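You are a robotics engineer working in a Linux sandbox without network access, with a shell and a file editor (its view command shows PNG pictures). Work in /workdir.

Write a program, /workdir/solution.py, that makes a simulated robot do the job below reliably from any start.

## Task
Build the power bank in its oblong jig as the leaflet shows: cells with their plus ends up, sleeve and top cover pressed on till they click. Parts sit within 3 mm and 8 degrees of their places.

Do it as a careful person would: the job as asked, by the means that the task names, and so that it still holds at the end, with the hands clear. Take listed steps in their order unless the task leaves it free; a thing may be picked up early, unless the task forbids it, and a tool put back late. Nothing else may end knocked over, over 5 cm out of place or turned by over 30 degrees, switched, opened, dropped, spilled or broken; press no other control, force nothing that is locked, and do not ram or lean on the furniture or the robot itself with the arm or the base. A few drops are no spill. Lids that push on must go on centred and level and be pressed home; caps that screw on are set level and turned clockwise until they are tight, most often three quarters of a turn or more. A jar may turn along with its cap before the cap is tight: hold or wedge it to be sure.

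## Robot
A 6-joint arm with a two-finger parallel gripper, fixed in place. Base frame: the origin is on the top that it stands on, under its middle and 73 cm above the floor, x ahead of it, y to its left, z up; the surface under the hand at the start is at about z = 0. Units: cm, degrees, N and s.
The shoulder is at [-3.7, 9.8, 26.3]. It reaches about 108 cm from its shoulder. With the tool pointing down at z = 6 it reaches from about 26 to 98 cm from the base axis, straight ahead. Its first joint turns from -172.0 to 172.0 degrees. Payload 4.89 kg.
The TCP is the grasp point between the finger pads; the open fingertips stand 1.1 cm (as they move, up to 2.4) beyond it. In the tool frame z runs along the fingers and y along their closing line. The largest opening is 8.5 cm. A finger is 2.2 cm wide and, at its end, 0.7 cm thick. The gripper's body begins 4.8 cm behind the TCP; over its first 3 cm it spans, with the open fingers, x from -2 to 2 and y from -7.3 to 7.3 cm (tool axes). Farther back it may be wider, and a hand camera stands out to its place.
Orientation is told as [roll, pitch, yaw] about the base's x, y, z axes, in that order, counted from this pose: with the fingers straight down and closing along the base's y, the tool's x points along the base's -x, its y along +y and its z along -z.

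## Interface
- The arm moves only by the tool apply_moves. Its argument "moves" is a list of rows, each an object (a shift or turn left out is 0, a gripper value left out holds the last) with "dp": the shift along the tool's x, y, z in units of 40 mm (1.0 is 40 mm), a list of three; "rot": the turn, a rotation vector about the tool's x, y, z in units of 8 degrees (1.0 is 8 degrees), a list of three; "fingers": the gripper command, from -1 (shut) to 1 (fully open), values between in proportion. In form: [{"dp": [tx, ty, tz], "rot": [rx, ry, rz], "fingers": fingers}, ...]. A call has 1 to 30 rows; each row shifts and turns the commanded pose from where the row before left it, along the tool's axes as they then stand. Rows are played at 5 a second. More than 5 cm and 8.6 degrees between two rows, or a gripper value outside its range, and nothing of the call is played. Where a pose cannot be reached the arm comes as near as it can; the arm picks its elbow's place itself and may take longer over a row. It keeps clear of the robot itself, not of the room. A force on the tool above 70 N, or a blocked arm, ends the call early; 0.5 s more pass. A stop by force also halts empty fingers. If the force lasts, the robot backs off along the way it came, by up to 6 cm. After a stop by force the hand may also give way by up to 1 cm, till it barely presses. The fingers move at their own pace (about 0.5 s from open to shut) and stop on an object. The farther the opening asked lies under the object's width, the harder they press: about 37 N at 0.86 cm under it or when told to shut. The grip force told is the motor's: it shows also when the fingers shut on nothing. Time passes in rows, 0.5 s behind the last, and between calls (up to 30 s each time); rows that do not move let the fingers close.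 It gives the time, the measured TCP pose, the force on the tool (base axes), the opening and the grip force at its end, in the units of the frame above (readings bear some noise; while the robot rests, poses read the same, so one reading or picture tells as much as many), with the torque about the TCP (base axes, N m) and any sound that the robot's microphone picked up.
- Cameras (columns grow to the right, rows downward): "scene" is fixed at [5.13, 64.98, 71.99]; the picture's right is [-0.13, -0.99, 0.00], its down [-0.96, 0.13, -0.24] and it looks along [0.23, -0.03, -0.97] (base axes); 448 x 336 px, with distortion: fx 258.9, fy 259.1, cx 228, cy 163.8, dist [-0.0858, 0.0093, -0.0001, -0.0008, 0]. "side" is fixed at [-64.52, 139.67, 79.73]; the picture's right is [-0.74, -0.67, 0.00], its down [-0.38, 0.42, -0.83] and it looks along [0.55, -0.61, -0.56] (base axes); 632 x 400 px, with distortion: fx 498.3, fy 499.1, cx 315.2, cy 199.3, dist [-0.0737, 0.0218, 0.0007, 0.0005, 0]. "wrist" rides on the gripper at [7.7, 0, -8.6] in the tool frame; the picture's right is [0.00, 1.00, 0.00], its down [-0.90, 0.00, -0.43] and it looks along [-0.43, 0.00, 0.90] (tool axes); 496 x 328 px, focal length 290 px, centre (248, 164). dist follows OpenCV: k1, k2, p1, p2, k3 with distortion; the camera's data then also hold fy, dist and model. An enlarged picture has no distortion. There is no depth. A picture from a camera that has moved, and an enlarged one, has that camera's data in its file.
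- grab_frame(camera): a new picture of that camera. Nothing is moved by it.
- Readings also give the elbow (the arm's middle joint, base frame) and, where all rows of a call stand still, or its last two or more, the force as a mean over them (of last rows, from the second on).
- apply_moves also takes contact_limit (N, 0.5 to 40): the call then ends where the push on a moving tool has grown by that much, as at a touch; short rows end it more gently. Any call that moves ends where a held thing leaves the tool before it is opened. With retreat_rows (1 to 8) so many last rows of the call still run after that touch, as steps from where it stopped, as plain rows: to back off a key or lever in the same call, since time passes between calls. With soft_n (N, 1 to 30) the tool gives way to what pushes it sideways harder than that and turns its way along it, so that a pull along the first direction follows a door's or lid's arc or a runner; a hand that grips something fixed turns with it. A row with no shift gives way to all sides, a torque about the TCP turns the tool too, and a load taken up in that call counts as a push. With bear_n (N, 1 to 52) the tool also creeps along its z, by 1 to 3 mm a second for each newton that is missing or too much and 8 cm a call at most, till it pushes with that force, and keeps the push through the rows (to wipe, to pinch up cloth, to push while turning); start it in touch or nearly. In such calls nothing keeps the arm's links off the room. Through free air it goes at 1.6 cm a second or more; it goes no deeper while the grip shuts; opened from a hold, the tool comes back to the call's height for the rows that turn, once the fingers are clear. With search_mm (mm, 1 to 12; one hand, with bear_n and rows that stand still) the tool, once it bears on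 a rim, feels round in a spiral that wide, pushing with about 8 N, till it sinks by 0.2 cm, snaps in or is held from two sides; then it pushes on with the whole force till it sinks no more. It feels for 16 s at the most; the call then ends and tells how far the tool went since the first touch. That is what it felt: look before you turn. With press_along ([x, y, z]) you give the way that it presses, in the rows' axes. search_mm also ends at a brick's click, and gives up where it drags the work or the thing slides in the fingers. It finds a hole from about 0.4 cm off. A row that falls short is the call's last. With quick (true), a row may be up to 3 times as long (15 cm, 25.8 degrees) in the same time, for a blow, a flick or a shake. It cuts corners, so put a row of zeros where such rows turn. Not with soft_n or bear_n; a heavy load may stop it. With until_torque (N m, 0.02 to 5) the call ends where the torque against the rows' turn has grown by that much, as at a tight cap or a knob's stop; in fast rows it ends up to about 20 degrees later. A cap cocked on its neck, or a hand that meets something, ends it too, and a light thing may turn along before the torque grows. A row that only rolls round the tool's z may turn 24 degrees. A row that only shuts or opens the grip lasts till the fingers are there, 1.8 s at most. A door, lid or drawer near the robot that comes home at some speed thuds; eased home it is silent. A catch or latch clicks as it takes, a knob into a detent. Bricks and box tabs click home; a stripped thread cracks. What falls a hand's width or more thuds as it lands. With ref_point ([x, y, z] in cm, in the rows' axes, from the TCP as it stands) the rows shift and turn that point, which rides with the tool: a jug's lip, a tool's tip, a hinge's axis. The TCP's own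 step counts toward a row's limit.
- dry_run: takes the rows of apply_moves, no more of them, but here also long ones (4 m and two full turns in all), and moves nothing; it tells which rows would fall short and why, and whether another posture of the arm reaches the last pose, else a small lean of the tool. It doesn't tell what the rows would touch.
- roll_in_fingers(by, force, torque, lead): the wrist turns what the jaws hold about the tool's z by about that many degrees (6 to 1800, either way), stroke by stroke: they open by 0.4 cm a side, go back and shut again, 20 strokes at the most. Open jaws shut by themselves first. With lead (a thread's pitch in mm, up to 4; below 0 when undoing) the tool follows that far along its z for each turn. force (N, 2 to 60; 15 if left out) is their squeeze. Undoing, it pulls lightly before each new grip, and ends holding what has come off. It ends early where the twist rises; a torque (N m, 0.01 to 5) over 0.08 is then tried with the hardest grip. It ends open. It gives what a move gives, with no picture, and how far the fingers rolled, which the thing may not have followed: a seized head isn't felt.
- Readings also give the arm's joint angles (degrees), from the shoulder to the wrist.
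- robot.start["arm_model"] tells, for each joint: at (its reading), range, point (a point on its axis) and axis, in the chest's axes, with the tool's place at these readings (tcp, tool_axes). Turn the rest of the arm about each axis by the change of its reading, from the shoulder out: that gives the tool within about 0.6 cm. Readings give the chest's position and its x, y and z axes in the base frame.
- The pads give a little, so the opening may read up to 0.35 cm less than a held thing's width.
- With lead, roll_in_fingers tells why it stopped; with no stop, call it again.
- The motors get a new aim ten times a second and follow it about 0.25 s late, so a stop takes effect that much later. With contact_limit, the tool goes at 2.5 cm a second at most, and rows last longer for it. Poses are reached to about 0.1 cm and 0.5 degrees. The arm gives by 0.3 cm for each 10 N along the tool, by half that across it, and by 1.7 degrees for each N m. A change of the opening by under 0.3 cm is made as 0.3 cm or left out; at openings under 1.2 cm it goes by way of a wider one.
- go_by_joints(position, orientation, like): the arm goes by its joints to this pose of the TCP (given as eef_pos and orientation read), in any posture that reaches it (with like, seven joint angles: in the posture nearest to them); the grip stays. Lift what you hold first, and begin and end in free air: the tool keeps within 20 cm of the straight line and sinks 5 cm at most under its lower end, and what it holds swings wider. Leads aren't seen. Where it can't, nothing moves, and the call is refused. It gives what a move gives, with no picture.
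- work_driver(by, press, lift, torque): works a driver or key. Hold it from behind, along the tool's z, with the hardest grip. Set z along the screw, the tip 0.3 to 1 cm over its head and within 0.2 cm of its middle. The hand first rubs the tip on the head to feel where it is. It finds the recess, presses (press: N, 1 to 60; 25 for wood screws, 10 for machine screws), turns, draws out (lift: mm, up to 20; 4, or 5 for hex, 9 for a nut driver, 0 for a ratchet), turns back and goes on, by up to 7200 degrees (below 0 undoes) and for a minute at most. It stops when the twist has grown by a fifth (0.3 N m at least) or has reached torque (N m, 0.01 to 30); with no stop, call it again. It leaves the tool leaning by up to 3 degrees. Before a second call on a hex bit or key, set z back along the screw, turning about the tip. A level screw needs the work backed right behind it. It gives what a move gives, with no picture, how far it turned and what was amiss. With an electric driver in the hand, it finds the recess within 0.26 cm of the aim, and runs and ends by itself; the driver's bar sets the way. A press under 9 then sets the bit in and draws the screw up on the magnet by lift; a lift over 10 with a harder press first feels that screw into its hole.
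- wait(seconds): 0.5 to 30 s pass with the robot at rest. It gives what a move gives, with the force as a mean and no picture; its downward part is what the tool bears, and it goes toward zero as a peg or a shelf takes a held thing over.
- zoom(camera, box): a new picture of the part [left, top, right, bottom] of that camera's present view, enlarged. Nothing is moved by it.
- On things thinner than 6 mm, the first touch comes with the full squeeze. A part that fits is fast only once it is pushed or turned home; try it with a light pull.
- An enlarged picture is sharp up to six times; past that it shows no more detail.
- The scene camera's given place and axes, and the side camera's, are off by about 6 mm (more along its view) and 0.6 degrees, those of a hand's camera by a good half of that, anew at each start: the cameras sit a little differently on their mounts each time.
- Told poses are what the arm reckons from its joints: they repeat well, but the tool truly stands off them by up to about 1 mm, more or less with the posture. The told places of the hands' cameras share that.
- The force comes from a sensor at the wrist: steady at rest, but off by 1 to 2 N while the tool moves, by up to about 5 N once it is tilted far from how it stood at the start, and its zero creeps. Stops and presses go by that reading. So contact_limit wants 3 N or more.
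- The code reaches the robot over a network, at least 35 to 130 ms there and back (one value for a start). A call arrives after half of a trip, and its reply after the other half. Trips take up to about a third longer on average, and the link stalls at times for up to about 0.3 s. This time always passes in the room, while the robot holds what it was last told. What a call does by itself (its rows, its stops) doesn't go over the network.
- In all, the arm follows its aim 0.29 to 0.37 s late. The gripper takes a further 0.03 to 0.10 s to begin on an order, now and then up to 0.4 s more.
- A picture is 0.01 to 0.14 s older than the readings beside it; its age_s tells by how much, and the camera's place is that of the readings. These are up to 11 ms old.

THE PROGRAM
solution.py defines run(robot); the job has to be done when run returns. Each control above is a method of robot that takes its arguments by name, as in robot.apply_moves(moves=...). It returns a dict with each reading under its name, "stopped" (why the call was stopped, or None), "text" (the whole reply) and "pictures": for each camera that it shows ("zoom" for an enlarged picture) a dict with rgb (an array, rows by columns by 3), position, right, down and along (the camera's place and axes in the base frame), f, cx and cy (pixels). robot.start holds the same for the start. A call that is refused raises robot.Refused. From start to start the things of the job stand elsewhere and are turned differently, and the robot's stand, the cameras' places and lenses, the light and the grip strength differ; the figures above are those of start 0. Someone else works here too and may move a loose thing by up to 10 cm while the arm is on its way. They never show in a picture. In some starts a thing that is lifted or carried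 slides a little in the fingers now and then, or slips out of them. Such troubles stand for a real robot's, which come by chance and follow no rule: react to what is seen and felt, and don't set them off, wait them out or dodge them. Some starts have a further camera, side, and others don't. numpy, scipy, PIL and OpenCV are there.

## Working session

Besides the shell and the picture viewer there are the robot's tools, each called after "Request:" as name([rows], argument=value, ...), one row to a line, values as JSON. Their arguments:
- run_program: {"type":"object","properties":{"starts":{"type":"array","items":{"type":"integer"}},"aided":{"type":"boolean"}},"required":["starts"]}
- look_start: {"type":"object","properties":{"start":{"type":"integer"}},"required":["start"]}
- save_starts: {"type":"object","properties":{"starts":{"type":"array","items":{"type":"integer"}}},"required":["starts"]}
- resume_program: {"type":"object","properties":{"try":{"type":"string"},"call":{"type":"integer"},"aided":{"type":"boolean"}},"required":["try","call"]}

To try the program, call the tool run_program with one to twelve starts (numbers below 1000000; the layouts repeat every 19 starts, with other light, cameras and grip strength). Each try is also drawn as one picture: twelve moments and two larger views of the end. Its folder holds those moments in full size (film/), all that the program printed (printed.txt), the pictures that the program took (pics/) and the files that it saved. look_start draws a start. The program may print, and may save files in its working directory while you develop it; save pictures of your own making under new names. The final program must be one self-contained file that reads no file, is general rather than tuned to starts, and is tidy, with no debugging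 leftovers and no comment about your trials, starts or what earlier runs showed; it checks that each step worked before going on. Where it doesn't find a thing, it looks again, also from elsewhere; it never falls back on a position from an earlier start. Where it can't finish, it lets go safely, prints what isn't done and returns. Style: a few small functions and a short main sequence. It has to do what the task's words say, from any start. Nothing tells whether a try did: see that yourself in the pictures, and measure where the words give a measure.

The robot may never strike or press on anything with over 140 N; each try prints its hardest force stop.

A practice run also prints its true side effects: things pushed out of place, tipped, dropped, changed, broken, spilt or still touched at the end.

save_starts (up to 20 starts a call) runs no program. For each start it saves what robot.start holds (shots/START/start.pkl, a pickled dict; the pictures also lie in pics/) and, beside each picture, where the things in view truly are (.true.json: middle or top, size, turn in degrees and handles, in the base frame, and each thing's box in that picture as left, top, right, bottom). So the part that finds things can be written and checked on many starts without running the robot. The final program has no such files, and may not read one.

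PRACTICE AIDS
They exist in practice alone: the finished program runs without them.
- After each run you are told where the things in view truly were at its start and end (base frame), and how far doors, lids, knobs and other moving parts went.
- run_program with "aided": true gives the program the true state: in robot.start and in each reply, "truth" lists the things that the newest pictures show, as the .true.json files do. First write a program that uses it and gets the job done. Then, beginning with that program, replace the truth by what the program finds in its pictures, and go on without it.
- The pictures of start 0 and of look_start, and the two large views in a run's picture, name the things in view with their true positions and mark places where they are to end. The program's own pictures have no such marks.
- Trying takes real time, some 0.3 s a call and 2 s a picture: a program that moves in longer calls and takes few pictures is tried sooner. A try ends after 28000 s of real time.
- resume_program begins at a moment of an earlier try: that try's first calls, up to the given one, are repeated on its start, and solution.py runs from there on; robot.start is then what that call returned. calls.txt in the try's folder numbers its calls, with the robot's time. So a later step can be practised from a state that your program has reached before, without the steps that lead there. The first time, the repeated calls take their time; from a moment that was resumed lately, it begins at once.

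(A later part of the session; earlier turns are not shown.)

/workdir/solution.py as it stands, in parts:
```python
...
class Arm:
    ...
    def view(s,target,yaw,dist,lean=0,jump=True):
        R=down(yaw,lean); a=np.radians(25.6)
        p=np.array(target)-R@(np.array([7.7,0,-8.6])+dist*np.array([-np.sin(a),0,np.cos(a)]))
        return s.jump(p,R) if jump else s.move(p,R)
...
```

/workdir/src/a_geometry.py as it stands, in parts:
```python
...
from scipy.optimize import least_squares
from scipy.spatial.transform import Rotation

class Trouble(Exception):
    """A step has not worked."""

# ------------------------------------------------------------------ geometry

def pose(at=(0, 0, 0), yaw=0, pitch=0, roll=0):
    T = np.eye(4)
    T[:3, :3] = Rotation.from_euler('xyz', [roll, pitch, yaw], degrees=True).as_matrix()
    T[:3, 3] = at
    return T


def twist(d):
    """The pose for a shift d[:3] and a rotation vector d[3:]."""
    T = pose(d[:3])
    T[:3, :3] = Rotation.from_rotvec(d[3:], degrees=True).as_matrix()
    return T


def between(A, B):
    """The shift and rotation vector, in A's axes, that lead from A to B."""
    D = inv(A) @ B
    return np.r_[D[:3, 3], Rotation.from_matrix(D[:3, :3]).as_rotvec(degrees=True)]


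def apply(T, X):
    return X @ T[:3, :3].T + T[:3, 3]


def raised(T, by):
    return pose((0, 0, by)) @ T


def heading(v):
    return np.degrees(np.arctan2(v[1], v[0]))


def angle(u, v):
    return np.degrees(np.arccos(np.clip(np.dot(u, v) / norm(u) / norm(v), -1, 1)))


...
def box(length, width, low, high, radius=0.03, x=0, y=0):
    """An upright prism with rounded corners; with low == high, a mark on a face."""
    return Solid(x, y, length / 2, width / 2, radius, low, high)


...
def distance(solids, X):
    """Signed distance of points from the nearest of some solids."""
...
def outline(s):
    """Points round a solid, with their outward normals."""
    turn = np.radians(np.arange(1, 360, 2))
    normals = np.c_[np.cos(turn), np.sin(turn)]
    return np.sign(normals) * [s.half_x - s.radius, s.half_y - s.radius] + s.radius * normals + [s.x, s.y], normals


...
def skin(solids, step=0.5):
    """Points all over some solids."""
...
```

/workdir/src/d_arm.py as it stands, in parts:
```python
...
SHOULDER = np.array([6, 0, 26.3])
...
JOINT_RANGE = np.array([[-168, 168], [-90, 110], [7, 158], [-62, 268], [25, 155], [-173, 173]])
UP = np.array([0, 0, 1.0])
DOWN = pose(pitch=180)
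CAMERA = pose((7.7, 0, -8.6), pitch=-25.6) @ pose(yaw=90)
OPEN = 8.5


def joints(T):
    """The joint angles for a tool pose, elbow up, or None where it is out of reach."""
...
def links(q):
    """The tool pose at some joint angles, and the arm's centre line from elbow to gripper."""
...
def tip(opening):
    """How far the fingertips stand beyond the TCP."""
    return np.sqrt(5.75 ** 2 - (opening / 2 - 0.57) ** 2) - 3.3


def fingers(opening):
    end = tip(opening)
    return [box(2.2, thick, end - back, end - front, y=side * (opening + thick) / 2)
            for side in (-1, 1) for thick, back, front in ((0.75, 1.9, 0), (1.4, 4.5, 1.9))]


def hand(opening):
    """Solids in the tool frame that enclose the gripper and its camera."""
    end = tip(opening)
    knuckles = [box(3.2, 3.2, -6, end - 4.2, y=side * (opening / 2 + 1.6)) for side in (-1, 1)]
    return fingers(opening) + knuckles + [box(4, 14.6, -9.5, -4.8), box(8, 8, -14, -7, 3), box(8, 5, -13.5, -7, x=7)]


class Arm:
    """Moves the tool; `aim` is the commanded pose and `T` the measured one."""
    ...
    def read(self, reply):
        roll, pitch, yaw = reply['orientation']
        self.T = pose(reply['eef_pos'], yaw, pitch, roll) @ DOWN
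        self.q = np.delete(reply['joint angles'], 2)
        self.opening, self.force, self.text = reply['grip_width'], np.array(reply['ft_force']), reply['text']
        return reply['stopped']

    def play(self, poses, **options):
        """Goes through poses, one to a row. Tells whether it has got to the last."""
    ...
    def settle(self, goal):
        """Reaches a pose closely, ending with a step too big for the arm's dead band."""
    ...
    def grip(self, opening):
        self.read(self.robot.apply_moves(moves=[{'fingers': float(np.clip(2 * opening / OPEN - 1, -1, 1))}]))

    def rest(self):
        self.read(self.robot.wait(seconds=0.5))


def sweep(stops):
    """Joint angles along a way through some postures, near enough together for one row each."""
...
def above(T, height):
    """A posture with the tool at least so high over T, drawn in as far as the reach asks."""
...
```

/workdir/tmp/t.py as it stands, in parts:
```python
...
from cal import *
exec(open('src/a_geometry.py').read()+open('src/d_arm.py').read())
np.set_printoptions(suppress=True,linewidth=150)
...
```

View /workdir/start0/pics/000_scene.png

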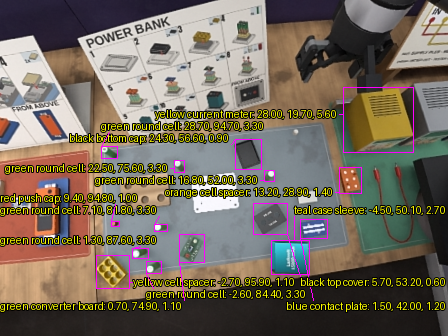

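View /workdir/start0/pics/000_side.png

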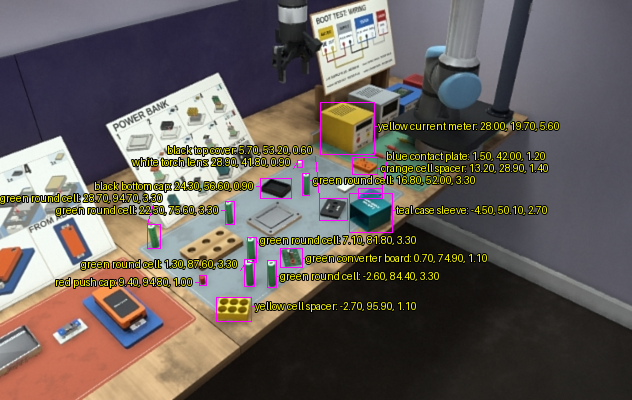

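```bash
cd /workdir; cat tools/dims.py; cat tools/mont.py; ls runs/006_start12 runs/006_start12/pics | head -100; cat tools/ov3.py; python3 - <<'E'
import pickle
s=pickle.load(open('shots/12/start.pkl','rb'))
print(s.keys()); print(s['text']); print({k:{a:(b if a!='rgb' else b.shape) for a,b in v.items()} for k,v in s['pictures'].items()})
E
```

```text
import sys; sys.path[:0]=['tools','dev']
import pickle
from vis import *
from mont import mont
def fitdims(make,p0,views,T0,fixed=(),spread=(.2,.2,0,0,0,2)):
    names=[k for k in p0 if k not in fixed]; p=dict(p0)
    T,sup=fit(make(**p),views,T0,spread)
    for width in (5,4,3,2,1.5,1.5,1.2):
        S=make(**p); obs=[]
        for v in views:
            X,uv,n,g,J,K=probe(v,S,T,12); off,w=peaks(g,width)
            top=np.abs(X[:,2]-np.array([S[k][6] for k in K]))<1e-6; bot=np.abs(X[:,2]-np.array([S[k][5] for k in K]))<1e-6
            ok=(w>0)&(abs(off)<2*width)&(top|bot)
            t=uv+n*off[:,None]; r=np.c_[(t-v.centre)/v.f,np.ones(len(t))]@v.T[:3,:3].T
            obs.append((np.tile(v.T[:3,3],(ok.sum(),1)),r[ok],K[ok],top[ok]))
        C,R,K,top=(np.concatenate(c) for c in zip(*obs))
        def res(x):
            q=dict(p); q.update(zip(names,x[3:])); S=np.array(make(**q),float)[K]; Ti=inv(T@pose([x[0],x[1],0],x[2]))
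            c=apply(Ti,C); r=R@Ti[:3,:3].T; z=np.where(top,S[:,6],S[:,5]); X=c+r*((z-c[:,2])/r[:,2])[:,None]
            u,v=abs(X[:,0]-S[:,0])-S[:,2]+S[:,4],abs(X[:,1]-S[:,1])-S[:,3]+S[:,4]
            return np.r_[np.hypot(np.maximum(u,0),np.maximum(v,0))+np.minimum(np.maximum(u,v),0)-S[:,4],0.02*(x[3:]-[p0[k] for k in names]),1e-3*x[2]]
        s=least_squares(res,np.r_[0,0,0,[p[k] for k in names]],loss='soft_l1',f_scale=0.015)
        T=T@pose([s.x[0],s.x[1],0],s.x[2]); p.update(zip(names,s.x[3:]))
    print({k:round(float(v),3) for k,v in p.items()},'rms %.3f'%s.fun.std(),np.round(T[:3,3],2),round(yaw_of(T),1))
    return p,T
if __name__=='__main__':
    L=pickle.load(open('runs/006_start12/log.pkl','rb'))
    M=np.array([-0.304,0.15,-0.306,-0.024,0.246,-0.322]); ims=[]
    def go(tag,make,p0,c,yaw,show=(0,1),**k):
        V=[View(e['pic'],M) for e in L if e['tag']==tag]; print(tag,end=' ')
        p,T=fitdims(make,p0,V,pose(c,yaw),**k)
        ims.extend(draw(V[i],make(**p),T,1) for i in show)
    go('jig',lambda w,d,h,r,iw,id,ih,ow,od,sx,sy,sd,sh,z0:[box(w,d,z0,h,r),box(iw,id,ih,ih,.01),box(ow,od,h,ih,.3)]+[rod(sd,h,sh,i*sx,j*sy) for i in(-1,1) for j in(-1,1)],dict(w=11.9,d=9.5,h=1.1,r=.6,iw=8,id=5.9,ih=1.5,ow=8.6,od=6.5,sx=5.09,sy=3.89,sd=.7,sh=1.2,z0=0),[68.16,14.485,0],.3,show=(7,))
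    go('black bottom cap',lambda w,d,h,r,lw,ld,lh,iw,id,z0:[box(w,d,z0,h,r),box(lw,ld,h,lh,.1),box(iw,id,lh,lh,.01)],dict(w=7.5,d=5.4,h=1.2,r=.3,lw=7.1,ld=5,lh=1.8,iw=6.8,id=4.7,z0=0),[62.4,-.7,0],11,show=(2,3))
    go('black top cover',lambda w,d,h,r,f,lw,ld,hx,hd,sw,sd,z0:[box(w,d,f,h,r),box(lw,ld,z0,f,.1),rod(hd,h,h,hx),rod(hd,h,h,-hx),box(sw,sd,h,h,.01)],dict(w=7.5,d=5.4,h=1.1,r=.3,f=.6,lw=7.,ld=4.9,hx=2.1,hd=1.4,sw=1.5,sd=.8,z0=0),[75.8,25.4,0],25,show=(3,))
    go('green converter board',lambda w,d,h,r,uw,ud,uh,px,py,hd,bx,bw,bh,sd,sh,ld,lh:[box(w,d,0,h,r),box(uw,ud,h,uh),rod(hd,h,h,px,-py),rod(hd,h,h,-px,py),box(bw,bw,h,bh,x=bx),rod(ld,h,lh,-bx),rod(sd,bh,sh,bx),rod(sd,lh,sh,-bx)],dict(w=6.2,d=4.1,h=.16,r=.2,uw=1.35,ud=.6,uh=2.2,px=1.2,py=1.3,hd=.56,bx=2.1,bw=.9,bh=.5,sd=.5,sh=1.2,ld=.9,lh=.4),[58.3,5.3,0],164,show=(2,3))
    go('blue contact plate',lambda w,d,h,r,px,py,hd,sw,sd,sy:[box(w,d,1.0,h,r),rod(hd,h,h,px,-py),rod(hd,h,h,-px,py),box(sw,sd,h,h,.01,y=sy),box(sw,sd,h,h,.01,y=-sy)],dict(w=6.2,d=4.1,h=1.35,r=.2,px=1.2,py=1.3,hd=.56,sw=5.6,sd=.5,sy=.6),[84.5,4.3,0],18,show=(1,2))
    go('orange cell spacer',lambda w,d,h,px,py,pd,ph,cx,cy,cd,z0:[box(w,d,z0,h),rod(pd,h,ph,px,-py),rod(pd,h,ph,-px,py)]+[rod(cd,h,h,i*cx,j*cy) for i in(-1,0,1) for j in(-1,1)],dict(w=6.6,d=4.5,h=1.3,px=1.2,py=1.3,pd=.5,ph=2.55,cx=2.1,cy=1.05,cd=.7,z0=0),[74.4,.5,0],108,show=(2,3))
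    go('yellow cell spacer',lambda w,d,h,cx,cy,cd,z0:[box(w,d,z0,h)]+[rod(cd,h,h,i*cx,j*cy) for i in(-1,0,1) for j in(-1,1)],dict(w=6.6,d=4.5,h=2.2,cx=2.1,cy=1.05,cd=2.05,z0=0),[46.2,38.8,0],-26,show=(2,3))
    go('red push cap',lambda d,h,td,th,z0:[rod(d,z0,h),rod(td,th,th)],dict(d=1.3,h=1.9,td=1.05,th=2,z0=0),[50.6,1.7,0],0,show=(0,))
    go('green round cell',lambda d,h,wd,wh,bd,bh,z0:[rod(d,z0,h),rod(wd,wh,wh),rod(bd,bh,bh)],dict(d=1.82,h=6.35,wd=1.5,wh=6.42,bd=.75,bh=6.5,z0=0),[52.9,-7.4,0],0,show=(1,))
    go('teal case sleeve',lambda w,d,h,z0:[box(w,d,z0,h,.01)],dict(w=7.4,d=8.2,h=5.4,z0=0),[90.3,20.6,0],-93,show=(0,1))
    mont(ims,'tmp/a.png',4,1)
import sys, cv2, numpy as np
def mont(files, out, cols=3, scale=1.0):
    ims=[cv2.imread(f) if isinstance(f,str) else f for f in files]
    ims=[cv2.resize(i,None,fx=scale,fy=scale,interpolation=cv2.INTER_CUBIC if scale>1 else cv2.INTER_AREA) for i in ims]
    h=max(i.shape[0] for i in ims); w=max(i.shape[1] for i in ims)
    rows=(len(ims)+cols-1)//cols
    M=np.zeros((rows*h,cols*w,3),np.uint8)
    for k,i in enumerate(ims):
        M[k//cols*h:k//cols*h+i.shape[0],k%cols*w:k%cols*w+i.shape[1]]=i
    cv2.imwrite(out,M)
if __name__=='__main__':
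    mont(sys.argv[4:],sys.argv[1],int(sys.argv[2]),float(sys.argv[3]))
runs/006_start12:
calls.txt
film
film.png
log.pkl
pics
printed.txt
solution.py

runs/006_start12/pics:
000_scene.json
000_scene.png
000_side.json
000_side.png
000_wrist.json
000_wrist.png
016_zoom.json
016_zoom.png
019_zoom.json
019_zoom.png
023_zoom.json
023_zoom.png
026_zoom.json
026_zoom.png
030_zoom.json
030_zoom.png
033_zoom.json
033_zoom.png
037_zoom.json
037_zoom.png
040_zoom.json
040_zoom.png
044_zoom.json
044_zoom.png
047_zoom.json
047_zoom.png
051_zoom.json
051_zoom.png
054_zoom.json
054_zoom.png
058_zoom.json
058_zoom.png
061_zoom.json
061_zoom.png
065_zoom.json
065_zoom.png
068_zoom.json
068_zoom.png
072_zoom.json
072_zoom.png
076_zoom.json
076_zoom.png
079_zoom.json
079_zoom.png
083_zoom.json
083_zoom.png
087_zoom.json
087_zoom.png
090_zoom.json
090_zoom.png
094_zoom.json
094_zoom.png
098_zoom.json
098_zoom.png
101_zoom.json
101_zoom.png
105_zoom.json
105_zoom.png
108_zoom.json
108_zoom.png
112_zoom.json
112_zoom.png
115_zoom.json
115_zoom.png
119_zoom.json
119_zoom.png
122_zoom.json
122_zoom.png
126_zoom.json
126_zoom.png
129_zoom.json
129_zoom.png
133_zoom.json
133_zoom.png
136_zoom.json
136_zoom.png
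140_zoom.json
140_zoom.png
143_zoom.json
143_zoom.png
146_zoom.json
146_zoom.png
150_zoom.json
150_zoom.png
153_zoom.json
153_zoom.png
157_zoom.json
157_zoom.png
160_zoom.json
160_zoom.png
import json, glob, pickle, numpy as np
for i in range(19):
    s=pickle.load(open(f'shots/{i}/start.pkl','rb'))
    m=s['arm_model']; P=np.array(m['point']); A=np.array(m['axis'])
    n=A[1]
    def inpl(v): return np.linalg.norm(v-n*(v@n))
    th={}
    for f in glob.glob(f'shots/{i}/pics/*.true.json'):
        for t in json.load(open(f))['things']:
            th[(t['name'],tuple(t['centre']))]=t
    far=[]
    for k,t in th.items():
        c=np.array(t['centre'][:2])-P[0,:2]; d=np.hypot(*c); b=np.degrees(np.arctan2(c[1],c[0]))
        if d>90: far.append(f"{k[0].split()[0][:3]}.{k[0].split()[-1]} d{d:.0f} off{abs((t['yaw']-b-90+90)%180-90):.0f}")
    print(i,P[0],s['chest position'],np.round([inpl(P[3]-P[1]),inpl(P[4]-P[3]),np.linalg.norm(P[5]-P[4]),(P[5]-P[0])@n,np.linalg.norm(m['tcp']-P[5])],2),'; '.join(far))
dict_keys(['stopped', 'text', 'time', 'eef_pos', 'orientation', 'ft_force', 'moment', 'grip_width', 'grip_force', 'joint angles', 'elbow', 'chest position', 'chest axes', 'pictures', 'arm_model'])
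time: 0.0
eef_pos: [46.2, 1.54, 30.61]
orientation: [0.1, -0.1, -0.1]
ft_force: [0.0, 0.0, 0.0]
moment: [0.0, 0.0, 0.0]
grip_width: 8.53
grip_force: 0.0
joint angles: [-17.3, -12.4, 0.0, 121.7, 109.5, 89.9, -17.3]
elbow: [-2.51, 3.41, 67.81]
chest position: [0.0, -0.01, 26.3]
chest axes: [[1.0, 0.0, 0.0], [0.0, 1.0, 0.0], [0.0, 0.0, 1.0]]
{'scene': {'position': array([  5.1 , -64.47,  72.32]), 'right': array([ 0.9799, -0.1994,  0.    ]), 'down': array([-0.0823, -0.4044, -0.9109]), 'along': array([ 0.1816,  0.8926, -0.4127]), 'f': 260.3, 'cx': 228.0, 'cy': 163.8, 'fy': 260.5, 'dist': array([-0.0858,  0.0093, -0.0001, -0.0008,  0.    ]), 'model': 'radial', 'age_s': 0.116, 'rgb': (336, 448, 3)}, 'wrist': {'position': array([38.6 ,  1.52, 39.21]), 'right': array([ 9.e-04,  1.e+00, -2.e-04]), 'down': array([ 9.020e-01, -7.000e-04,  4.316e-01]), 'along': array([ 4.316e-01, -6.000e-04, -9.020e-01]), 'f': 289.7, 'cx': 248.0, 'cy': 164.0, 'age_s': 0.02, 'rgb': (328, 496, 3)}, 'side': {'position': array([140.45,   6.01,  71.71]), 'right': array([0.041 , 0.9992, 0.    ]), 'down': array([ 0.6833, -0.028 , -0.7296]), 'along': array([-0.729 ,  0.0299, -0.6838]), 'f': 389.4, 'cx': 315.2, 'cy': 199.3, 'fy': 389.9, 'dist': array([-0.0737,  0.0218,  0.0007,  0.0005,  0.    ]), 'model': 'radial', 'age_s': 0.099, 'rgb': (400, 632, 3)}}
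```

```bash
cd /workdir; cat > src/b_parts.py <<'E'
# ------------------------------------------------------------------ the parts

Part = namedtuple('Part', 'name solids grips')
Grip = namedtuple('Grip', 'yaws width height')

SOCKETS = [(x, y) for x in (0, -2.115, 2.115) for y in (-1.057, 1.057)]
PINS = [(1.2, -1.3), (-1.2, 1.3)]
STEM = 2.1
ACROSS, ALONG, ANY_WAY = (0, 180), (90, 270), tuple(range(0, 360, 15))

JIG = Part('jig', [box(12, 9.6, 0, 1, 0.6), box(8.6, 6.5, 1, 1.5, 0.3), box(7.95, 5.85, 1.5, 1.5)]
           + [rod(0.66, 1, 1.1, x, y) for x in (-5.1, 5.1) for y in (-3.9, 3.9)], [])
CAP = Part('bottom cap', [box(7.5, 5.4, 0, 1.2, 0.3), box(7.06, 4.96, 1.2, 1.8, 0.1), box(6.8, 4.68, 1.8, 1.8)],
           [Grip(ACROSS, 5.4, 0.62), Grip(ALONG, 7.5, 0.62)])
LOWER = Part('yellow spacer', [box(6.6, 4.5, 0, 2.2)] + [rod(2.05, 2.2, 2.2, *at) for at in SOCKETS],
             [Grip(ACROSS, 4.5, 1.6), Grip(ALONG, 6.6, 1.6)])
CELL = Part('cell', [rod(1.82, 0, 6.3), rod(1.48, 6.3, 6.4), rod(0.7, 6.4, 6.48)], [Grip(ANY_WAY, 1.82, 5.4)])
UPPER = Part('orange spacer', [box(6.6, 4.5, 0, 1.33)] + [rod(0.5, 1.33, 2.55, *at) for at in PINS]
             + [rod(0.7, 1.33, 1.33, *at) for at in SOCKETS], [Grip(ACROSS, 4.5, 0.25), Grip(ALONG, 6.6, 0.25)])
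PLATE = Part('contact plate', [box(6.2, 4.1, 0, 0.4, 0.2)] + [rod(0.54, 0.4, 0.4, *at) for at in PINS]
             + [box(5.62, 0.5, 0.4, 0.4, y=y) for y in (-0.6, 0.6)], [Grip(ACROSS, 4.1, 0.1), Grip(ALONG, 6.2, 0.1)])
BOARD = Part('board', [box(6.2, 4.1, 0, 0.16, 0.2), box(1.36, 0.66, 0.16, 2.15), box(0.87, 0.87, 0.16, 0.46, x=STEM),
                       rod(0.9, 0.16, 0.46, -STEM), rod(0.5, 0.46, 1.2, STEM), rod(0.5, 0.46, 1.2, -STEM)]
             + [rod(0.54, 0.16, 0.16, *at) for at in PINS], [Grip(ACROSS, 0.66, 1.2)])
LENS = Part('lens', [rod(1.3, 0, 1.55), rod(0.8, 1.55, 1.8)], [Grip(ANY_WAY, 1.3, 0.7)])
PUSHER = Part('push cap', [rod(1.3, 0, 1.85), rod(1.06, 1.85, 1.97)], [Grip(ANY_WAY, 1.3, 0.8)])
SLEEVE = Part('sleeve', [box(7.5, 5.4, 0, 8.2, 0.3), box(7.1, 5, 0, 0, 0.1), box(7.1, 5, 8.2, 8.2, 0.1)],
              [Grip(ACROSS, 5.4, 5.7), Grip(ALONG, 7.5, 5.7)])
COVER = Part('top cover', [box(7.5, 5.4, 0.5, 1.1, 0.3), box(7, 4.92, 0, 0.5, 0.1), box(1.5, 0.78, 1.1, 1.1),
                           rod(1.4, 1.1, 1.1, STEM), rod(1.4, 1.1, 1.1, -STEM)],
             [Grip(ACROSS, 5.4, 0.58), Grip(ALONG, 7.5, 0.58)])


class Thing:
    """A part and where it is."""

    def __init__(self, part, T):
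        self.part, self.T, self.skin = part, T, skin(part.solids)

    def points(self):
        return apply(self.T, self.skin)

    def middle(self):
        return apply(self.T, self.skin[:, 2].max() / 2 * UP)


E
cat > src/c_vision.py <<'E'
# ------------------------------------------------------------------ pictures

class View:
    """A picture of the hand's camera; T is the camera's pose."""

    def __init__(self, picture, tool, mount, screens):
        self.rgb, self.tool, self.T, self.screens = picture['rgb'], tool, tool @ mount, screens
        self.image = cv2.GaussianBlur(np.log(self.rgb.astype(np.float32) + 25), (0, 0), 0.8)
        self.f, self.centre = picture['f'], np.array([picture['cx'], picture['cy']]) - 0.5

    def project(self, X, T=None):
        X = apply(inv(self.T if T is None else T), X)
        return X[..., :2] / X[..., 2:] * self.f + self.centre

    def sample(self, uv):
        return cv2.remap(self.image, uv.astype(np.float32), None, cv2.INTER_LINEAR, borderMode=cv2.BORDER_REPLICATE)

    def shows(self, X, screens):
        """Which points are in the picture and not behind the screens, a list of (solids, pose)."""
        uv = self.project(X)
        seen = np.all((uv > 3) & (uv < np.array(self.rgb.shape[1::-1]) - 4), axis=1)
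        for solids, T in screens + self.screens:
            seen[seen] = ~hidden(solids, apply(inv(T), X[seen]), apply(inv(T), self.T[:3, 3]))
        return seen


def hidden(solids, X, eye):
    """Which points have a solid between them and the eye."""
    way = (eye - X) / norm(eye - X, axis=1, keepdims=True)
    gone, blocked = np.full(len(X), 0.08), np.zeros(len(X), bool)
    for _ in range(25):
        gap = distance(solids, X + way * gone[:, None])
        blocked |= (gap < -0.015) & (gone < norm(eye - X, axis=1))
        gone += np.maximum(gap, 0.25 * np.minimum(gone, 1.5))
    return blocked


def edges(solids, eye, step):
    """Points on the rims and the contours of some solids, with their directions."""
    found = []
    for s in solids:
        found += [rim(s, z, step) for z in {s.low, s.high}]
        P, normals = outline(s)
        facing = ((eye[:2] - P) * normals).sum(1) > 0
        z = np.arange(s.low + step / 2, s.high, step)
        found += [(np.c_[np.tile(p, (len(z), 1)), z], np.tile(UP, (len(z), 1))) for p in P[facing != np.roll(facing, 1)]]
    return (np.concatenate(column) for column in zip(*found))


def visible_edges(view, solids, T, screens):
    X, D = edges(solids, apply(inv(T), view.T[:3, 3]), 0.2)
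    seen = view.shows(apply(T, X), [(solids, T)] + screens)
    return X[seen], D[seen]


def probe(view, X, D, place, d, reach):
    """The contrast across each edge point, and how far the point moves in the picture as d changes."""
    uv = view.project(apply(place(d), X))
    along = view.project(apply(place(d), X + 0.01 * D)) - uv
    along /= norm(along, axis=1, keepdims=True) + 1e-9
    across = along[:, ::-1] * [1, -1]
    lines = uv[:, None] + across[:, None] * np.arange(-reach - 1, reach + 2)[:, None]
    profile = sum(view.sample(lines + k * along[:, None]) for k in (-3, -1.5, 0, 1.5, 3)) / 5
    slopes = [((view.project(apply(place(d + step), X)) - uv) * across).sum(1) * 100 for step in np.eye(6) / 100]
    return norm(profile[:, 2:] - profile[:, :-2], axis=2), np.transpose(slopes)


def peaks(contrast, width):
    """For each row of contrasts the offset of the likeliest edge, and its weight."""
    before, here, after = contrast[:, :-2], contrast[:, 1:-1], contrast[:, 2:]
    offsets = np.arange(here.shape[1]) - here.shape[1] // 2
    merit = ((here >= before) & (here > after) & (here > 0.04)) * np.sqrt(here) * np.exp(-0.5 * (offsets / width) ** 2)
    best = np.arange(len(merit)), merit.argmax(1)
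    a, b, c = before[best], here[best], after[best]
    offset = offsets[best[1]] + 0.5 * (a - c) / np.minimum(a - 2 * b + c, -1e-9)
    return offset, np.where(merit[best] > 1e-3, b / (b + 0.1), 0)


def fit(solids, views, guess, spread, screens=(), axes=None):
    """Lays a model's edges on the pictures. Gives its pose and the share of its edges that show.

    spread tells how far the guess may be off, in shifts and turns about the given axes or its own."""
    axes = guess if axes is None else axes
    spread, d, chance = np.array(spread, float) + 1e-6, np.zeros(6), np.random.default_rng(0)

    def place(d):
        return axes @ twist(d) @ inv(axes) @ guess

    def measure(d, reach):
        columns = [probe(view, X, D, place, d, reach) for view, (X, D) in zip(views, models) if len(X)]
        return (np.concatenate(column) for column in zip(*columns))

    for reach, scale in ((40, 1), (16, 0.3)):
        models = [visible_edges(view, solids, place(d), list(screens)) for view in views]
        if sum(len(X) for X, _ in models) < 15:
            return guess, 0
        contrast, slopes = measure(d, reach)
        step, scatter = np.zeros(6), spread * scale
        for blur in (3, 2.5, 2, 1.5, 1, 1):
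            merit = cv2.GaussianBlur(contrast / (contrast + 0.1), (0, 1), blur)
            tries = step + chance.normal(size=(1000, 6)) * scatter
            at = np.clip(np.rint(slopes @ tries.T).astype(int) + reach, 0, 2 * reach)
            cost = 0.002 * (((d + tries) / spread) ** 2).sum(1) - np.take_along_axis(merit, at, 1).mean(0)
            best = tries[np.argsort(cost)[:25]]
            step, scatter = best[:5].mean(0), best.std(0) * 1.3
        d += step
    for width in (2.5, 1.5, 1.2, 1.2):
        contrast, slopes = measure(d, 6)
        offset, weight = peaks(contrast, width)
        weighted, prior = slopes.T * weight / (1 + (offset / width) ** 2) ** 2, np.diag(spread ** -2)
        d += np.linalg.solve(weighted @ slopes + prior, weighted @ offset - prior @ d)
    return place(d), np.mean((abs(offset) < 1.5) & (weight > 0))


E
cat > dev/devlog.py <<'E'
import pickle, time
DEV = dict(n=0, fits=[], robot=None, t0=time.time())
def log(*a):
    print('[%5.0f]' % (time.time() - DEV['t0']), *[np.round(x, 2).tolist() if isinstance(x, (np.ndarray, float, np.floating)) else x for x in a], flush=True)
def show(T):
    return np.r_[T[:3, 3], Rotation.from_matrix(T[:3, :3]).as_euler('xyz', degrees=True)[::-1]]
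def overlay(view, solids, T, screens=()):
    im = (255 * (view.rgb[:, :, ::-1] / 255.) ** .75).astype(np.uint8).copy()
    X, D = visible_edges(view, solids, T, list(screens))
    if len(X):
        off, w = peaks(probe(view, X, D, lambda d: T @ twist(d), np.zeros(6), 6)[0], 1.2)
        for p, o, ww in zip(view.project(apply(T, X)), off, w):
            cv2.circle(im, tuple(np.rint(p * 16).astype(int).tolist()), 14, (0, 255, 0) if ww > 0 and abs(o) < 1.5 else (0, 0, 255), -1, cv2.LINE_AA, 4)
    return im
def note(tag, part, views, guess, T, support, screens=()):
    DEV['n'] += 1
    log('fit%03d' % DEV['n'], tag, part.name, show(T), 'sup', support, 'd', between(guess, T))
    ims = [overlay(v, part.solids, T, screens) for v in views[:4]]
    ims = [cv2.resize(i, (496, 328)) for i in ims]
    cv2.imwrite('fit%03d_%s_%s.jpg' % (DEV['n'], tag, part.name.split()[-1]), np.hstack(ims), [cv2.IMWRITE_JPEG_QUALITY, 88])
    DEV['fits'].append(dict(n=DEV['n'], tag=tag, part=part.name, guess=guess, T=T, support=support, screens=[([tuple(s) for s in S], P) for S, P in screens],
                            views=[dict(rgb=v.rgb, tool=v.tool, T=v.T, f=v.f, centre=v.centre, screens=[([tuple(s) for s in S], P) for S, P in v.screens]) for v in views]))
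def dump():
    pickle.dump(DEV['fits'], open('fits.pkl', 'wb'))


E
cat > tools/build.py <<'E'
import sys, glob, re
mode = sys.argv[1] if len(sys.argv) > 1 else 'dev'
extra = sys.argv[2:]
files = sorted(glob.glob('/workdir/src/*.py'))
text = ''.join(open(f).read() for f in files)
if mode == 'final':
    text = ''.join(l for l in text.splitlines(True) if not re.match(r'\s*(log|note|dump)\(', l) and not l.rstrip().endswith('# dev'))
    text = text.rstrip() + '\n'
else:
    text += '\n\n' + open('/workdir/dev/devlog.py').read() + ''.join(open(f).read() for f in extra)
open('/workdir/solution.py' if mode != 'lib' else '/workdir/dev/lib.py', 'w').write(text)
print(mode, len(text.splitlines()), 'lines')
E
python3 - <<'E'
import json,glob
for f in glob.glob('/workdir/shots/12/pics/*side.true.json'):
    for t in json.load(open(f))['things']: print(t['name'],t['centre'],t['yaw'],t['tilt'],t['foot_top_z'])
E
cat runs/006_start12/calls.txt | head -20; ls runs/006_start12/film
```

```text
black bottom cap [62.4, -0.7, 0.9] 11.0 0 [0.0, 1.8]
yellow cell spacer [46.2, 38.8, 1.1] -26.0 0 [0.0, 2.2]
green round cell [52.9, -7.4, 3.3] 155.0 0 [0.0, 6.5]
green round cell [43.3, 4.5, 3.3] -26.0 0 [0.0, 6.5]
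green round cell [52.9, 7.4, 3.3] 103.0 0 [0.0, 6.5]
green round cell [50.5, 26.5, 3.3] -58.0 0 [0.0, 6.5]
green round cell [75.0, 9.7, 3.3] -175.0 0 [0.0, 6.5]
green round cell [38.2, 16.0, 3.3] -129.0 0 [0.0, 6.5]
orange cell spacer [74.4, 0.5, 1.4] 108.0 0 [0.0, 2.7]
blue contact plate [84.5, 4.3, 1.2] 18.0 0 [1.0, 1.4]
green converter board [58.3, 5.3, 1.1] 164.0 0 [0.0, 2.2]
red push cap [50.6, 1.7, 1.0] -85.0 0 [0.0, 2.0]
white torch lens [105.4, 8.7, 0.9] -36.0 0 [0.0, 1.8]
teal case sleeve [90.3, 20.6, 2.7] -93.0 90 [0.0, 5.4]
black top cover [75.8, 25.4, 0.6] 25.0 0 [0.0, 1.1]
wooden cell block [49.0, 17.0, 0.8] 0.0 0 [0.0, 1.6]
1 1.4 s apply_moves
2 3.1 s go_by_joints
3 4.3 s go_by_joints
4 5.7 s apply_moves
5 7.1 s apply_moves
6 8.5 s apply_moves
7 10.7 s go_by_joints
8 12.1 s apply_moves
9 13.4 s apply_moves
10 14.8 s apply_moves
11 19.6 s go_by_joints
12 20.7 s wait
13 20.8 s zoom
14 22.6 s go_by_joints
15 23.7 s wait
16 23.8 s zoom
17 25.9 s go_by_joints
18 27.0 s wait
19 27.1 s zoom
20 28.5 s go_by_joints
00_0s.png
01_12s.png
02_32s.png
03_43s.png
04_62s.png
05_74s.png
06_93s.png
07_104s.png
08_125s.png
09_141s.png
10_169s.png
11_180s.png
```

```bash
cd /workdir; python3 - <<'E'
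import re
s=open('src/a_geometry.py').read()
s=s.replace("from scipy.spatial.transform import Rotation","from scipy.spatial import cKDTree\nfrom scipy.spatial.transform import Rotation")
open('src/a_geometry.py','w').write(s)
s=open('src/d_arm.py').read()
s=s.replace("UP = np.array([0, 0, 1.0])\n","")
open('src/d_arm.py','w').write(s.rstrip()+'\n\n\n')
s=open('src/a_geometry.py').read()
s=s.replace("# ------------------------------------------------------------------ geometry\n\n","# ------------------------------------------------------------------ geometry\n\nUP = np.array([0, 0, 1.0])\n\n\n")
open('src/a_geometry.py','w').write(s.rstrip()+'\n\n\n')
E
cat > src/e_bench.py <<'E'
# ------------------------------------------------------------------ moving over the bench and looking at it

class Room:
    """The points that the arm has to keep clear of."""

    def __init__(self, points):
        self.points = np.r_[points, [[0, 0, -99]]]
        self.tree = cKDTree(self.points)

    def gap(self, T, opening, load=None):
        """How far the arm at a tool pose keeps from everything; load is a held part and its pose in the tool."""
        q = joints(T)
        if q is None:
            return -9
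        line = links(q)[1]
        spine = np.linspace(line[:-1], line[1:], 8).reshape(-1, 3)
        near = apply(inv(T), self.points[self.tree.query_ball_point(T[:3, 3], 22)])
        gaps = [self.tree.query(spine)[0].min() - 7, spine[:, 2].min() - 7, apply(T, BODY)[:, 2].min() - 0.5,
                distance(hand(opening), near).min(initial=9)]
        if load:
            gaps.append(distance(load.part.solids, apply(inv(load.T), near)).min(initial=9))
        return min(gaps)


class Bench:
    """What is known of the bench. The pose of a held thing is kept in the tool frame."""

    def __init__(self, robot):
        self.robot, self.arm, self.mount = robot, Arm(robot), CAMERA
        self.things, self.furniture, self.held = [], np.zeros((0, 3)), None

    def room(self, without=None):
        return Room(np.concatenate([self.furniture] + [t.points() for t in self.things if t is not without]))

    def screens(self, thing):
        return [(t.part.solids, t.T) for t in self.things if t is not thing and norm(t.middle() - thing.middle()) < 14]

    def travel(self, goal):
        """Goes to a tool pose, as high over the bench as the things on the way ask."""
        arm, room = self.arm, self.room()
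        ends = [(T[:2, 3], room.gap(T, arm.opening, self.held)) for T in (arm.aim, goal)]
        floor = min(arm.aim[2, 3], goal[2, 3]) - 0.3

        def margin(T):
            needed = min(2.5, *(gap + 0.25 * norm(T[:2, 3] - at) for at, gap in ends)) - 0.2
            return min(room.gap(T, arm.opening, self.held) - needed, T[2, 3] - floor if T[2, 3] < 14 else 9)

        for height in (0, 13, 18, 24, 32, 42, 52):
            stops = [arm.q, above(arm.aim, height), above(goal, height), joints(goal)]
            if all(q is not None for q in stops):
                way = [links(q)[0] for q in sweep(stops)]
                if all(margin(T) >= 0 for T in way[1:]):
                    if not arm.play(way + [goal]):
                        raise Trouble('the arm was stopped on its way')
                    return
        raise Trouble('there is no free way')

    def snap(self, target, size):
        """An enlarged picture of a point and so much round it."""
        X = apply(inv(self.arm.T @ self.mount), target)
        first = self.robot.start['pictures']['wrist']
        whole = np.array(first['rgb'].shape[1::-1])
        half = whole / 2 * np.clip(first['f'] * size / X[2] / whole[1], 1 / 6, 1)
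        centre = np.clip(X[:2] / X[2] * first['f'] + [first['cx'], first['cy']], half, whole - half)
        return self.picture(np.r_[centre - half, centre + half])

    def picture(self, frame):
        reply = self.robot.zoom(camera='wrist', box=[int(round(side)) for side in frame])
        return View(reply['pictures']['zoom'], self.arm.T, self.mount, [(fingers(self.arm.opening), self.arm.T)])

    def view(self, T, target, size):
        self.travel(T)
        self.arm.rest()
        return self.snap(target, size)

    def two_views(self, thing):
        """Pictures of a thing from two sides."""
        room, views, target = self.room(), [], thing.middle()
        size, screens = norm(np.ptp(thing.skin, axis=0)) + 1.5, self.screens(thing)
        options = []
        for bearing, slant, way in itertools.product(range(0, 360, 30), (28, 45), (24, 32)):
            T = vantage(target, bearing, slant, way)
            if room.gap(T, self.arm.opening) > 2:
                eye = (T @ CAMERA)[:3, 3]
                covered = [hidden(solids, apply(inv(P), thing.points()[::5]), apply(inv(P), eye)) for solids, P in screens]
                options.append((bearing, T, slant + 2 * way + 300 * np.mean(np.any(covered, axis=0))))
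        taken = None
        for _ in range(2):
            if not options:
                raise Trouble(f'the {thing.part.name} cannot be seen from close by')
            taken, T, _ = min(options, key=lambda o: o[2] + 0.3 * abs(joints(o[1]) - self.arm.q).max()
                              + (0 if taken is None else 100 * abs(np.cos(np.radians(o[0] - taken)))))
            views.append(self.view(T, target, size))
        return views

    def locate(self, thing, spread):
        """Looks at a thing where it should be and corrects its pose. Tells whether it is there."""
        views = self.two_views(thing)
        T, support = fit(thing.part.solids, views, thing.T, spread, self.screens(thing))
        note('locate', thing.part, views, thing.T, T, support, self.screens(thing))
        if support > 0.5:
            thing.T = T
        return support > 0.5


def vantage(target, bearing, slant, way):
    """The tool pose from which the camera sees a point, clear of the fingers, from so far away."""
    sight = pose(CAMERA[:3, 3], pitch=-17) @ pose(way * UP)
    return pose(target, bearing, -slant) @ DOWN @ inv(sight)


def calibrate(bench, jig):
    """Finds how the camera sits on the hand, and where the jig is, from views all round the jig."""
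    screws = np.array([[s.x, s.y, s.high] for s in JIG.solids[3:]])
    room, sightings, facing = bench.room(), [], heading(jig.T[:2, 3] - SHOULDER[:2])
    for turn, slant, way, aside in ((-130, 15, 28, 0), (-90, 45, 30, 9), (-45, 5, 36, -12), (0, 50, 26, 0), (0, 20, 42, 16),
                                    (45, 10, 26, -7), (90, 40, 36, -12), (130, 20, 30, 9)):
        T = vantage(jig.middle(), facing + turn, slant, way) @ pose((0, aside, 0))
        if room.gap(T, OPEN) > 2:
            view = bench.view(T, jig.middle(), 16)
            seen, support = fit(JIG.solids, [view], jig.T, (0.4, 0.4, 0.3, 0.5, 0.5, 1.5), bench.screens(jig))
            note('calib', JIG, [view], jig.T, seen, support, bench.screens(jig))
            if support > 0.6:
                sightings.append((view, view.project(apply(seen, screws))))
    if len(sightings) < 4:
        raise Trouble('the jig cannot be seen well enough')

    def misses(d):
        X = apply(jig.T @ pose(d[6:9], d[9]), screws)
        return np.concatenate([(v.project(X, v.tool @ CAMERA @ twist(d[:6])) - uv).ravel() * 30 / v.f for v, uv in sightings]
                              + [0.02 * d[:6], 0.5 * X[:1, 2] - 0.55])

    result = least_squares(misses, np.zeros(10), loss='soft_l1', f_scale=0.02)
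    d = result.x
    bench.mount, jig.T = CAMERA @ twist(d[:6]), jig.T @ pose(d[6:9], d[9])
    log('calib', d, show(jig.T), 'rms mm', result.fun.std() * 10, len(sightings))


E
python3 - <<'E'
s=open('/workdir/src/d_arm.py').read()
s=s.replace('''    return fingers(opening) + knuckles + [box(4, 14.6, -9.5, -4.8), box(8, 8, -14, -7, 3), box(8, 5, -13.5, -7, x=7)]
''','''    return fingers(opening) + knuckles + HOUSING
''').replace("OPEN = 8.5\n","OPEN = 8.5\nHOUSING = [box(4, 14.6, -9.5, -4.8), box(8, 8, -14, -7, 3), box(8, 5, -13.5, -7, x=7)]\nBODY = skin(HOUSING, 1.5)\n")
open('/workdir/src/d_arm.py','w').write(s)
E
cat > dev/exp1.py <<'E'
NAMES = {'black bottom cap': CAP, 'yellow cell spacer': LOWER, 'green round cell': CELL, 'orange cell spacer': UPPER, 'blue contact plate': PLATE,
         'green converter board': BOARD, 'red push cap': PUSHER, 'white torch lens': LENS, 'teal case sleeve': SLEEVE, 'black top cover': COVER}
def from_truth(bench):
    seen = set()
    for t in bench.robot.start['truth']:
        key = (t['name'], tuple(t['centre']))
        if key in seen: continue
        seen.add(key)
        if t['name'] in NAMES:
            p = NAMES[t['name']]
            T = pose(t['centre'][:2] + [t['foot_top_z'][0]], t['yaw'])
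            if p is SLEEVE: T = pose(t['centre'], t['yaw'], roll=90) @ pose((0, 0, -4.1))
            bench.things.append(Thing(p, T))
        else:
            bench.furniture = np.r_[bench.furniture, apply(pose(t['centre'][:2] + [0], t['yaw']), skin([box(t['size'][0], t['size'][1], 0, t['size'][2])], 1))]
def grasp_pose(grip, yaw, lean=0):
    return pose(grip.height * UP + 1.1 * abs(np.sin(np.radians(lean))) * UP, yaw, lean) @ DOWN @ pose(-tip(grip.width) * UP)
def pick(bench, thing, yaws=None, leans=(0,)):
    arm = bench.arm
    bench.locate(thing, (0.2, 0.2, 0.1, 1, 1, 2))
    room = bench.room(thing); opts = []
    for g in thing.part.grips:
        for yaw in g.yaws:
            for lean in leans:
                G = grasp_pose(g, yaw, lean); w = min(OPEN, g.width + 1.4)
                gap = min(room.gap(thing.T @ G @ pose(-b * UP), w) for b in (0, 2, 4))
                if gap > 0.1: opts.append((-min(gap, 1.5) + g.width * 0.1 + abs(joints(thing.T @ G)[5]) / 500 + abs(lean) / 30, g, G, w, yaw, lean, gap))
    _, g, G, w, yaw, lean, gap = min(opts, key=lambda o: o[0])
    log('pick', thing.part.name, yaw, lean, gap)
    arm.grip(w)
    bench.travel(thing.T @ G @ pose(-4.5 * UP))
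    arm.settle(thing.T @ G @ pose(-3.5 * UP))
    v = bench.snap(thing.middle(), 8)
    T, s = fit(thing.part.solids, [v], thing.T, (0.1, 0.1, 0, 0, 0, 1), bench.screens(thing)); note('pre', thing.part, [v], thing.T, T, s, bench.screens(thing))
    ok = arm.line(thing.T @ G, contact_limit=6); arm.rest()
    log('  down', ok, between(thing.T @ G, arm.T), arm.force)
    arm.grip(0); arm.rest()
    log('  grip', arm.opening, g.width, arm.force)
    bench.things.remove(thing); thing.T = inv(arm.T) @ thing.T; bench.held = thing
    arm.line(raised(arm.aim, 4)); arm.rest()
    log('  lifted', arm.opening, arm.force)
    inhand(bench)
    return g
def inhand(bench):
    arm, thing = bench.arm, bench.held
    arm.rest(); T0 = arm.T @ thing.T
    v = bench.snap(apply(arm.T, thing.middle()), norm(np.ptp(thing.skin, axis=0)) * .9 + 1)
    T, s = fit(thing.part.solids, [v], T0, (0.15, 0.05, 0.15, 0.5, 2, 0.5), axes=arm.T); note('hand', thing.part, [v], T0, T, s)
    log('  in hand', between(arm.T, T @ inv(thing.T)))
    return inv(arm.T) @ T
def put(bench, seat, entry, width, short=0.0, force=10, use=True, extra=0.8):
    arm, thing = bench.arm, bench.held
    room = bench.room()
    seat = seat()
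    seat = min(seat, key=lambda S: 1e3 if joints(S @ inv(thing.T)) is None else abs(joints(S @ inv(thing.T))[5]))
    bench.travel(raised(seat, entry + 5) @ inv(thing.T))
    G = inhand(bench)
    if use: thing.T = G
    arm.line(raised(seat, entry + 1) @ inv(thing.T))
    arm.settle(raised(seat, entry + 0.5) @ inv(thing.T))
    log('  hover err', between(raised(seat, entry + 0.5) @ inv(thing.T), arm.T), arm.force)
    ok = arm.line(raised(seat, short if short else -0.5) @ inv(thing.T), step=0.3, contact_limit=force)
    log('  text', arm.text.replace('\n', ' | ')[:600])
    arm.rest()
    log('  PUT', thing.part.name, ok, between(seat, arm.T @ thing.T), arm.force, 'z', (arm.T @ thing.T)[2, 3])
    at = arm.T @ thing.T
    arm.grip(width + extra)
    thing.T = raised(at, -short); bench.things.append(thing); bench.held = None
    arm.line(raised(arm.aim, 4))
    bench.locate(thing, (0.1, 0.1, 0.15, 1, 1, 1))
    log('  PLACED', thing.part.name, show(inv(DEV['jig'].T) @ thing.T))
def both(T): return [T, T @ pose(yaw=180)]
def level(T): return pose(T[:3, 3], heading(T[:3, 0]))
def main(bench):
    arm = bench.arm
    from_truth(bench)
    jig = DEV['jig'] = Thing(JIG, pose((68.1, 14.5, 0), 0.5)); bench.things.append(jig)
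    calibrate(bench, jig)
    def get(p): return [t for t in bench.things if t.part is p]
    cap, low, up, plate, board, cells = get(CAP)[0], get(LOWER)[0], get(UPPER)[0], get(PLATE)[0], get(BOARD)[0], get(CELL)
    g = pick(bench, cap); put(bench, lambda: both(raised(jig.T, 1.0)), 0.5, g.width)
    g = pick(bench, low); put(bench, lambda: both(raised(level(cap.T), 0.25)), 1.55, g.width)
    for k, (c, at) in enumerate(zip(cells, SOCKETS)):
        g = pick(bench, c)
        S = pose(apply(low.T, np.array([*at, 0.2])), heading(jig.T[:3, 0]))
        c.T = pose(c.T[:3, 3]) @ pose(roll=180) if angle(c.T[:3, 2], -UP) < 5 else c.T
        put(bench, lambda: [S @ pose(yaw=y) for y in (0, 180)], 2.0 if k == 0 else 6.5, g.width, short=0 if k == 0 else 1.25, use=False)
    g = pick(bench, up); put(bench, lambda: both(raised(level(low.T), 5.6)), 1.2, g.width)
    g = pick(bench, plate); put(bench, lambda: both(raised(level(up.T), 1.33)), 1.4, g.width, force=6)
    g = pick(bench, board); put(bench, lambda: [min(both(raised(level(up.T), 1.73)), key=lambda S: S[1, 0] * 0 + S[1, 1] * 0 - S[0, 0])], 1.0, g.width, force=6)
def run(robot):
    bench = Bench(robot)
    try: main(bench)
    finally: dump()
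E
python3 tools/build.py dev dev/exp1.py; python3 -c "import solution"
```

```text
dev 657 lines
```

Request:
run_program(starts=[12], aided=true)

```text
start 12: the program crashed; ended at 598 s after 390 calls; force stops 0; side effects: pb board is still touched; picture: runs/009_start12/film.png
truly, at the start (base frame, cm): black bottom cap middle [62.4, -0.7, 0.9], turned 11.0 degrees; yellow cell spacer middle [46.2, 38.8, 1.1], turned -26.0 degrees; green round cell middle [52.9, -7.4, 3.3], turned 155.0 degrees; green round cell middle [43.3, 4.5, 3.3], turned -26.0 degrees; green round cell middle [52.9, 7.4, 3.3], turned 103.0 degrees; green round cell middle [50.5, 26.5, 3.3], turned -58.0 degrees; green round cell middle [75.0, 9.7, 3.3], turned -175.0 degrees; green round cell middle [38.2, 16.0, 3.3], turned -129.0 degrees; orange cell spacer middle [74.4, 0.5, 1.4], turned 108.0 degrees; blue contact plate middle [84.5, 4.3, 1.2], turned 18.0 degrees; green converter board middle [58.3, 5.3, 1.1], turned 164.0 degrees; red push cap middle [50.6, 1.7, 1.0], turned -85.0 degrees; white torch lens middle [105.4, 8.7, 0.9], turned -36.0 degrees; teal case sleeve middle [90.3, 20.6, 2.7], turned -93.0 degrees; black top cover middle [75.8, 25.4, 0.6], turned 25.0 degrees; wooden cell block middle [49.0, 17.0, 0.8], turned 0.0 degrees
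truly, at the end (base frame, cm): black bottom cap middle [68.0, 14.5, 1.9], turned -180.0 degrees; yellow cell spacer middle [68.0, 14.5, 2.5], turned 0.0 degrees; green round cell middle [68.0, 13.5, 4.8], turned 177.0 degrees; green round cell middle [68.0, 15.6, 4.8], turned -21.0 degrees; green round cell middle [65.9, 13.4, 4.8], turned 105.0 degrees; green round cell middle [65.9, 15.6, 4.8], turned -82.0 degrees; green round cell middle [70.1, 13.5, 4.8], turned -168.0 degrees; green round cell middle [70.1, 15.6, 4.8], turned -136.0 degrees; orange cell spacer middle [68.0, 14.5, 8.3], turned -179.0 degrees; blue contact plate middle [68.0, 14.5, 8.5], turned 0.0 degrees; green converter board middle [58.3, 5.3, 5.1], turned 165.0 degrees; red push cap middle [50.6, 1.7, 1.0], turned -85.0 degrees; white torch lens middle [105.4, 8.7, 0.9], turned -36.0 degrees; teal case sleeve middle [90.3, 20.6, 2.7], turned -93.0 degrees; black top cover middle [75.8, 25.4, 0.6], turned 25.0 degrees; wooden cell block middle [49.0, 17.0, 0.8], turned 0.0 degrees
w lies on the row's line, as far along as the tool got
[  222]   text time: 556.1 | eef_pos: [68.07, 14.49, 10.68] | orientation: [-0.1, -0.4, 0.5] | ft_force: [0.7, 0.0, 1.2] | moment: [0.02, 0.1, 0.01] | grip_width: 4.08 | grip_force: 34.5 | joint angles: [1.0, 33.7, 0.0, 99.5, 133.6, 90.1, 0.5] | elbow: [29.6, 1.11, 61.69] | joints allow a turn about the tool's z of: [170.0, -170.0] | chest position: [0.0, -0.01, 26.3] | chest axes: [[1.0, 0.0, 0.0], [0.0, 1.0, 0.0], [0.0, 0.0, 1.0]] | stopped in row 9: the force on the tool changed by as much as was asked; the commanded pose now lies on the row's line, as far along as the tool got
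[  223]   PUT contact plate False [0.03, 0.02, -0.01, 0.15, -0.11, 0.11] [0.6, 0.1, 0.5] z 8.32
[  230] fit058 locate contact plate [68.06, 14.5, 8.32, 0.48, -0.05, 0.37] sup 0.94 d [-0.0, -0.05, 0.01, 0.22, 0.06, 0.03]
[  230]   PLACED contact plate [0.03, -0.03, 8.26, 0.49, -0.05, 0.37]
[  234] fit059 locate board [58.35, 5.34, 0.09, 164.36, 0.1, -0.42] sup 0.97 d [-0.04, -0.06, 0.09, -0.42, 0.1, 0.36]
[  234] pick board 180 0 2.62
[  237] fit060 pre board [58.39, 5.39, 0.09, 164.5, 0.11, -0.42] sup 0.96 d [-0.02, -0.05, -0.0, 0.0, -0.0, 0.14]
[  238]   down True [0.04, -0.05, -0.02, -0.28, -0.19, -0.05] [-0.2, 0.9, 0.2]
[  238]   grip 0.68 0.66 [0.0, 0.6, -0.1]
[  239]   lifted 0.68 [0.6, 0.6, 0.1]
[  240] fit061 hand board [58.37, 5.36, 4.06, 164.7, 0.18, -0.12] sup 0.91 d [-0.04, -0.01, -0.02, 0.3, 0.08, 0.35]
[  240]   in hand [-0.04, 0.03, 0.02, 0.3, -0.08, -0.35]
Traceback (most recent call last):
  File "solution.py", line 656, in run
    try: main(bench)
         ~~~~^^^^^^^
  File "solution.py", line 653, in main
    g = pick(bench, board); put(bench, lambda: [min(both(raised(level(up.T), 1.73)), key=lambda S: S[1, 0] * 0 + S[1, 1] * 0 - S[0, 0])], 1.0, g.width, force=6)
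                            ~~~^^^^^^^^^^^^^^^^^^^^^^^^^^^^^^^^^^^^^^^^^^^^^^^^^^^^^^^^^^^^^^^^^^^^^^^^^^^^^^^^^^^^^^^^^^^^^^^^^^^^^^^^^^^^^^^^^^^^^^^^^^^^^^^^^
  File "solution.py", line 619, in put
    bench.travel(raised(seat, entry + 5) @ inv(thing.T))
    ~~~~~~~~~~~~^^^^^^^^^^^^^^^^^^^^^^^^^^^^^^^^^^^^^^^^
  File "solution.py", line 453, in travel
    raise Trouble('there is no free way')
<run_path>.Trouble: there is no free way
```

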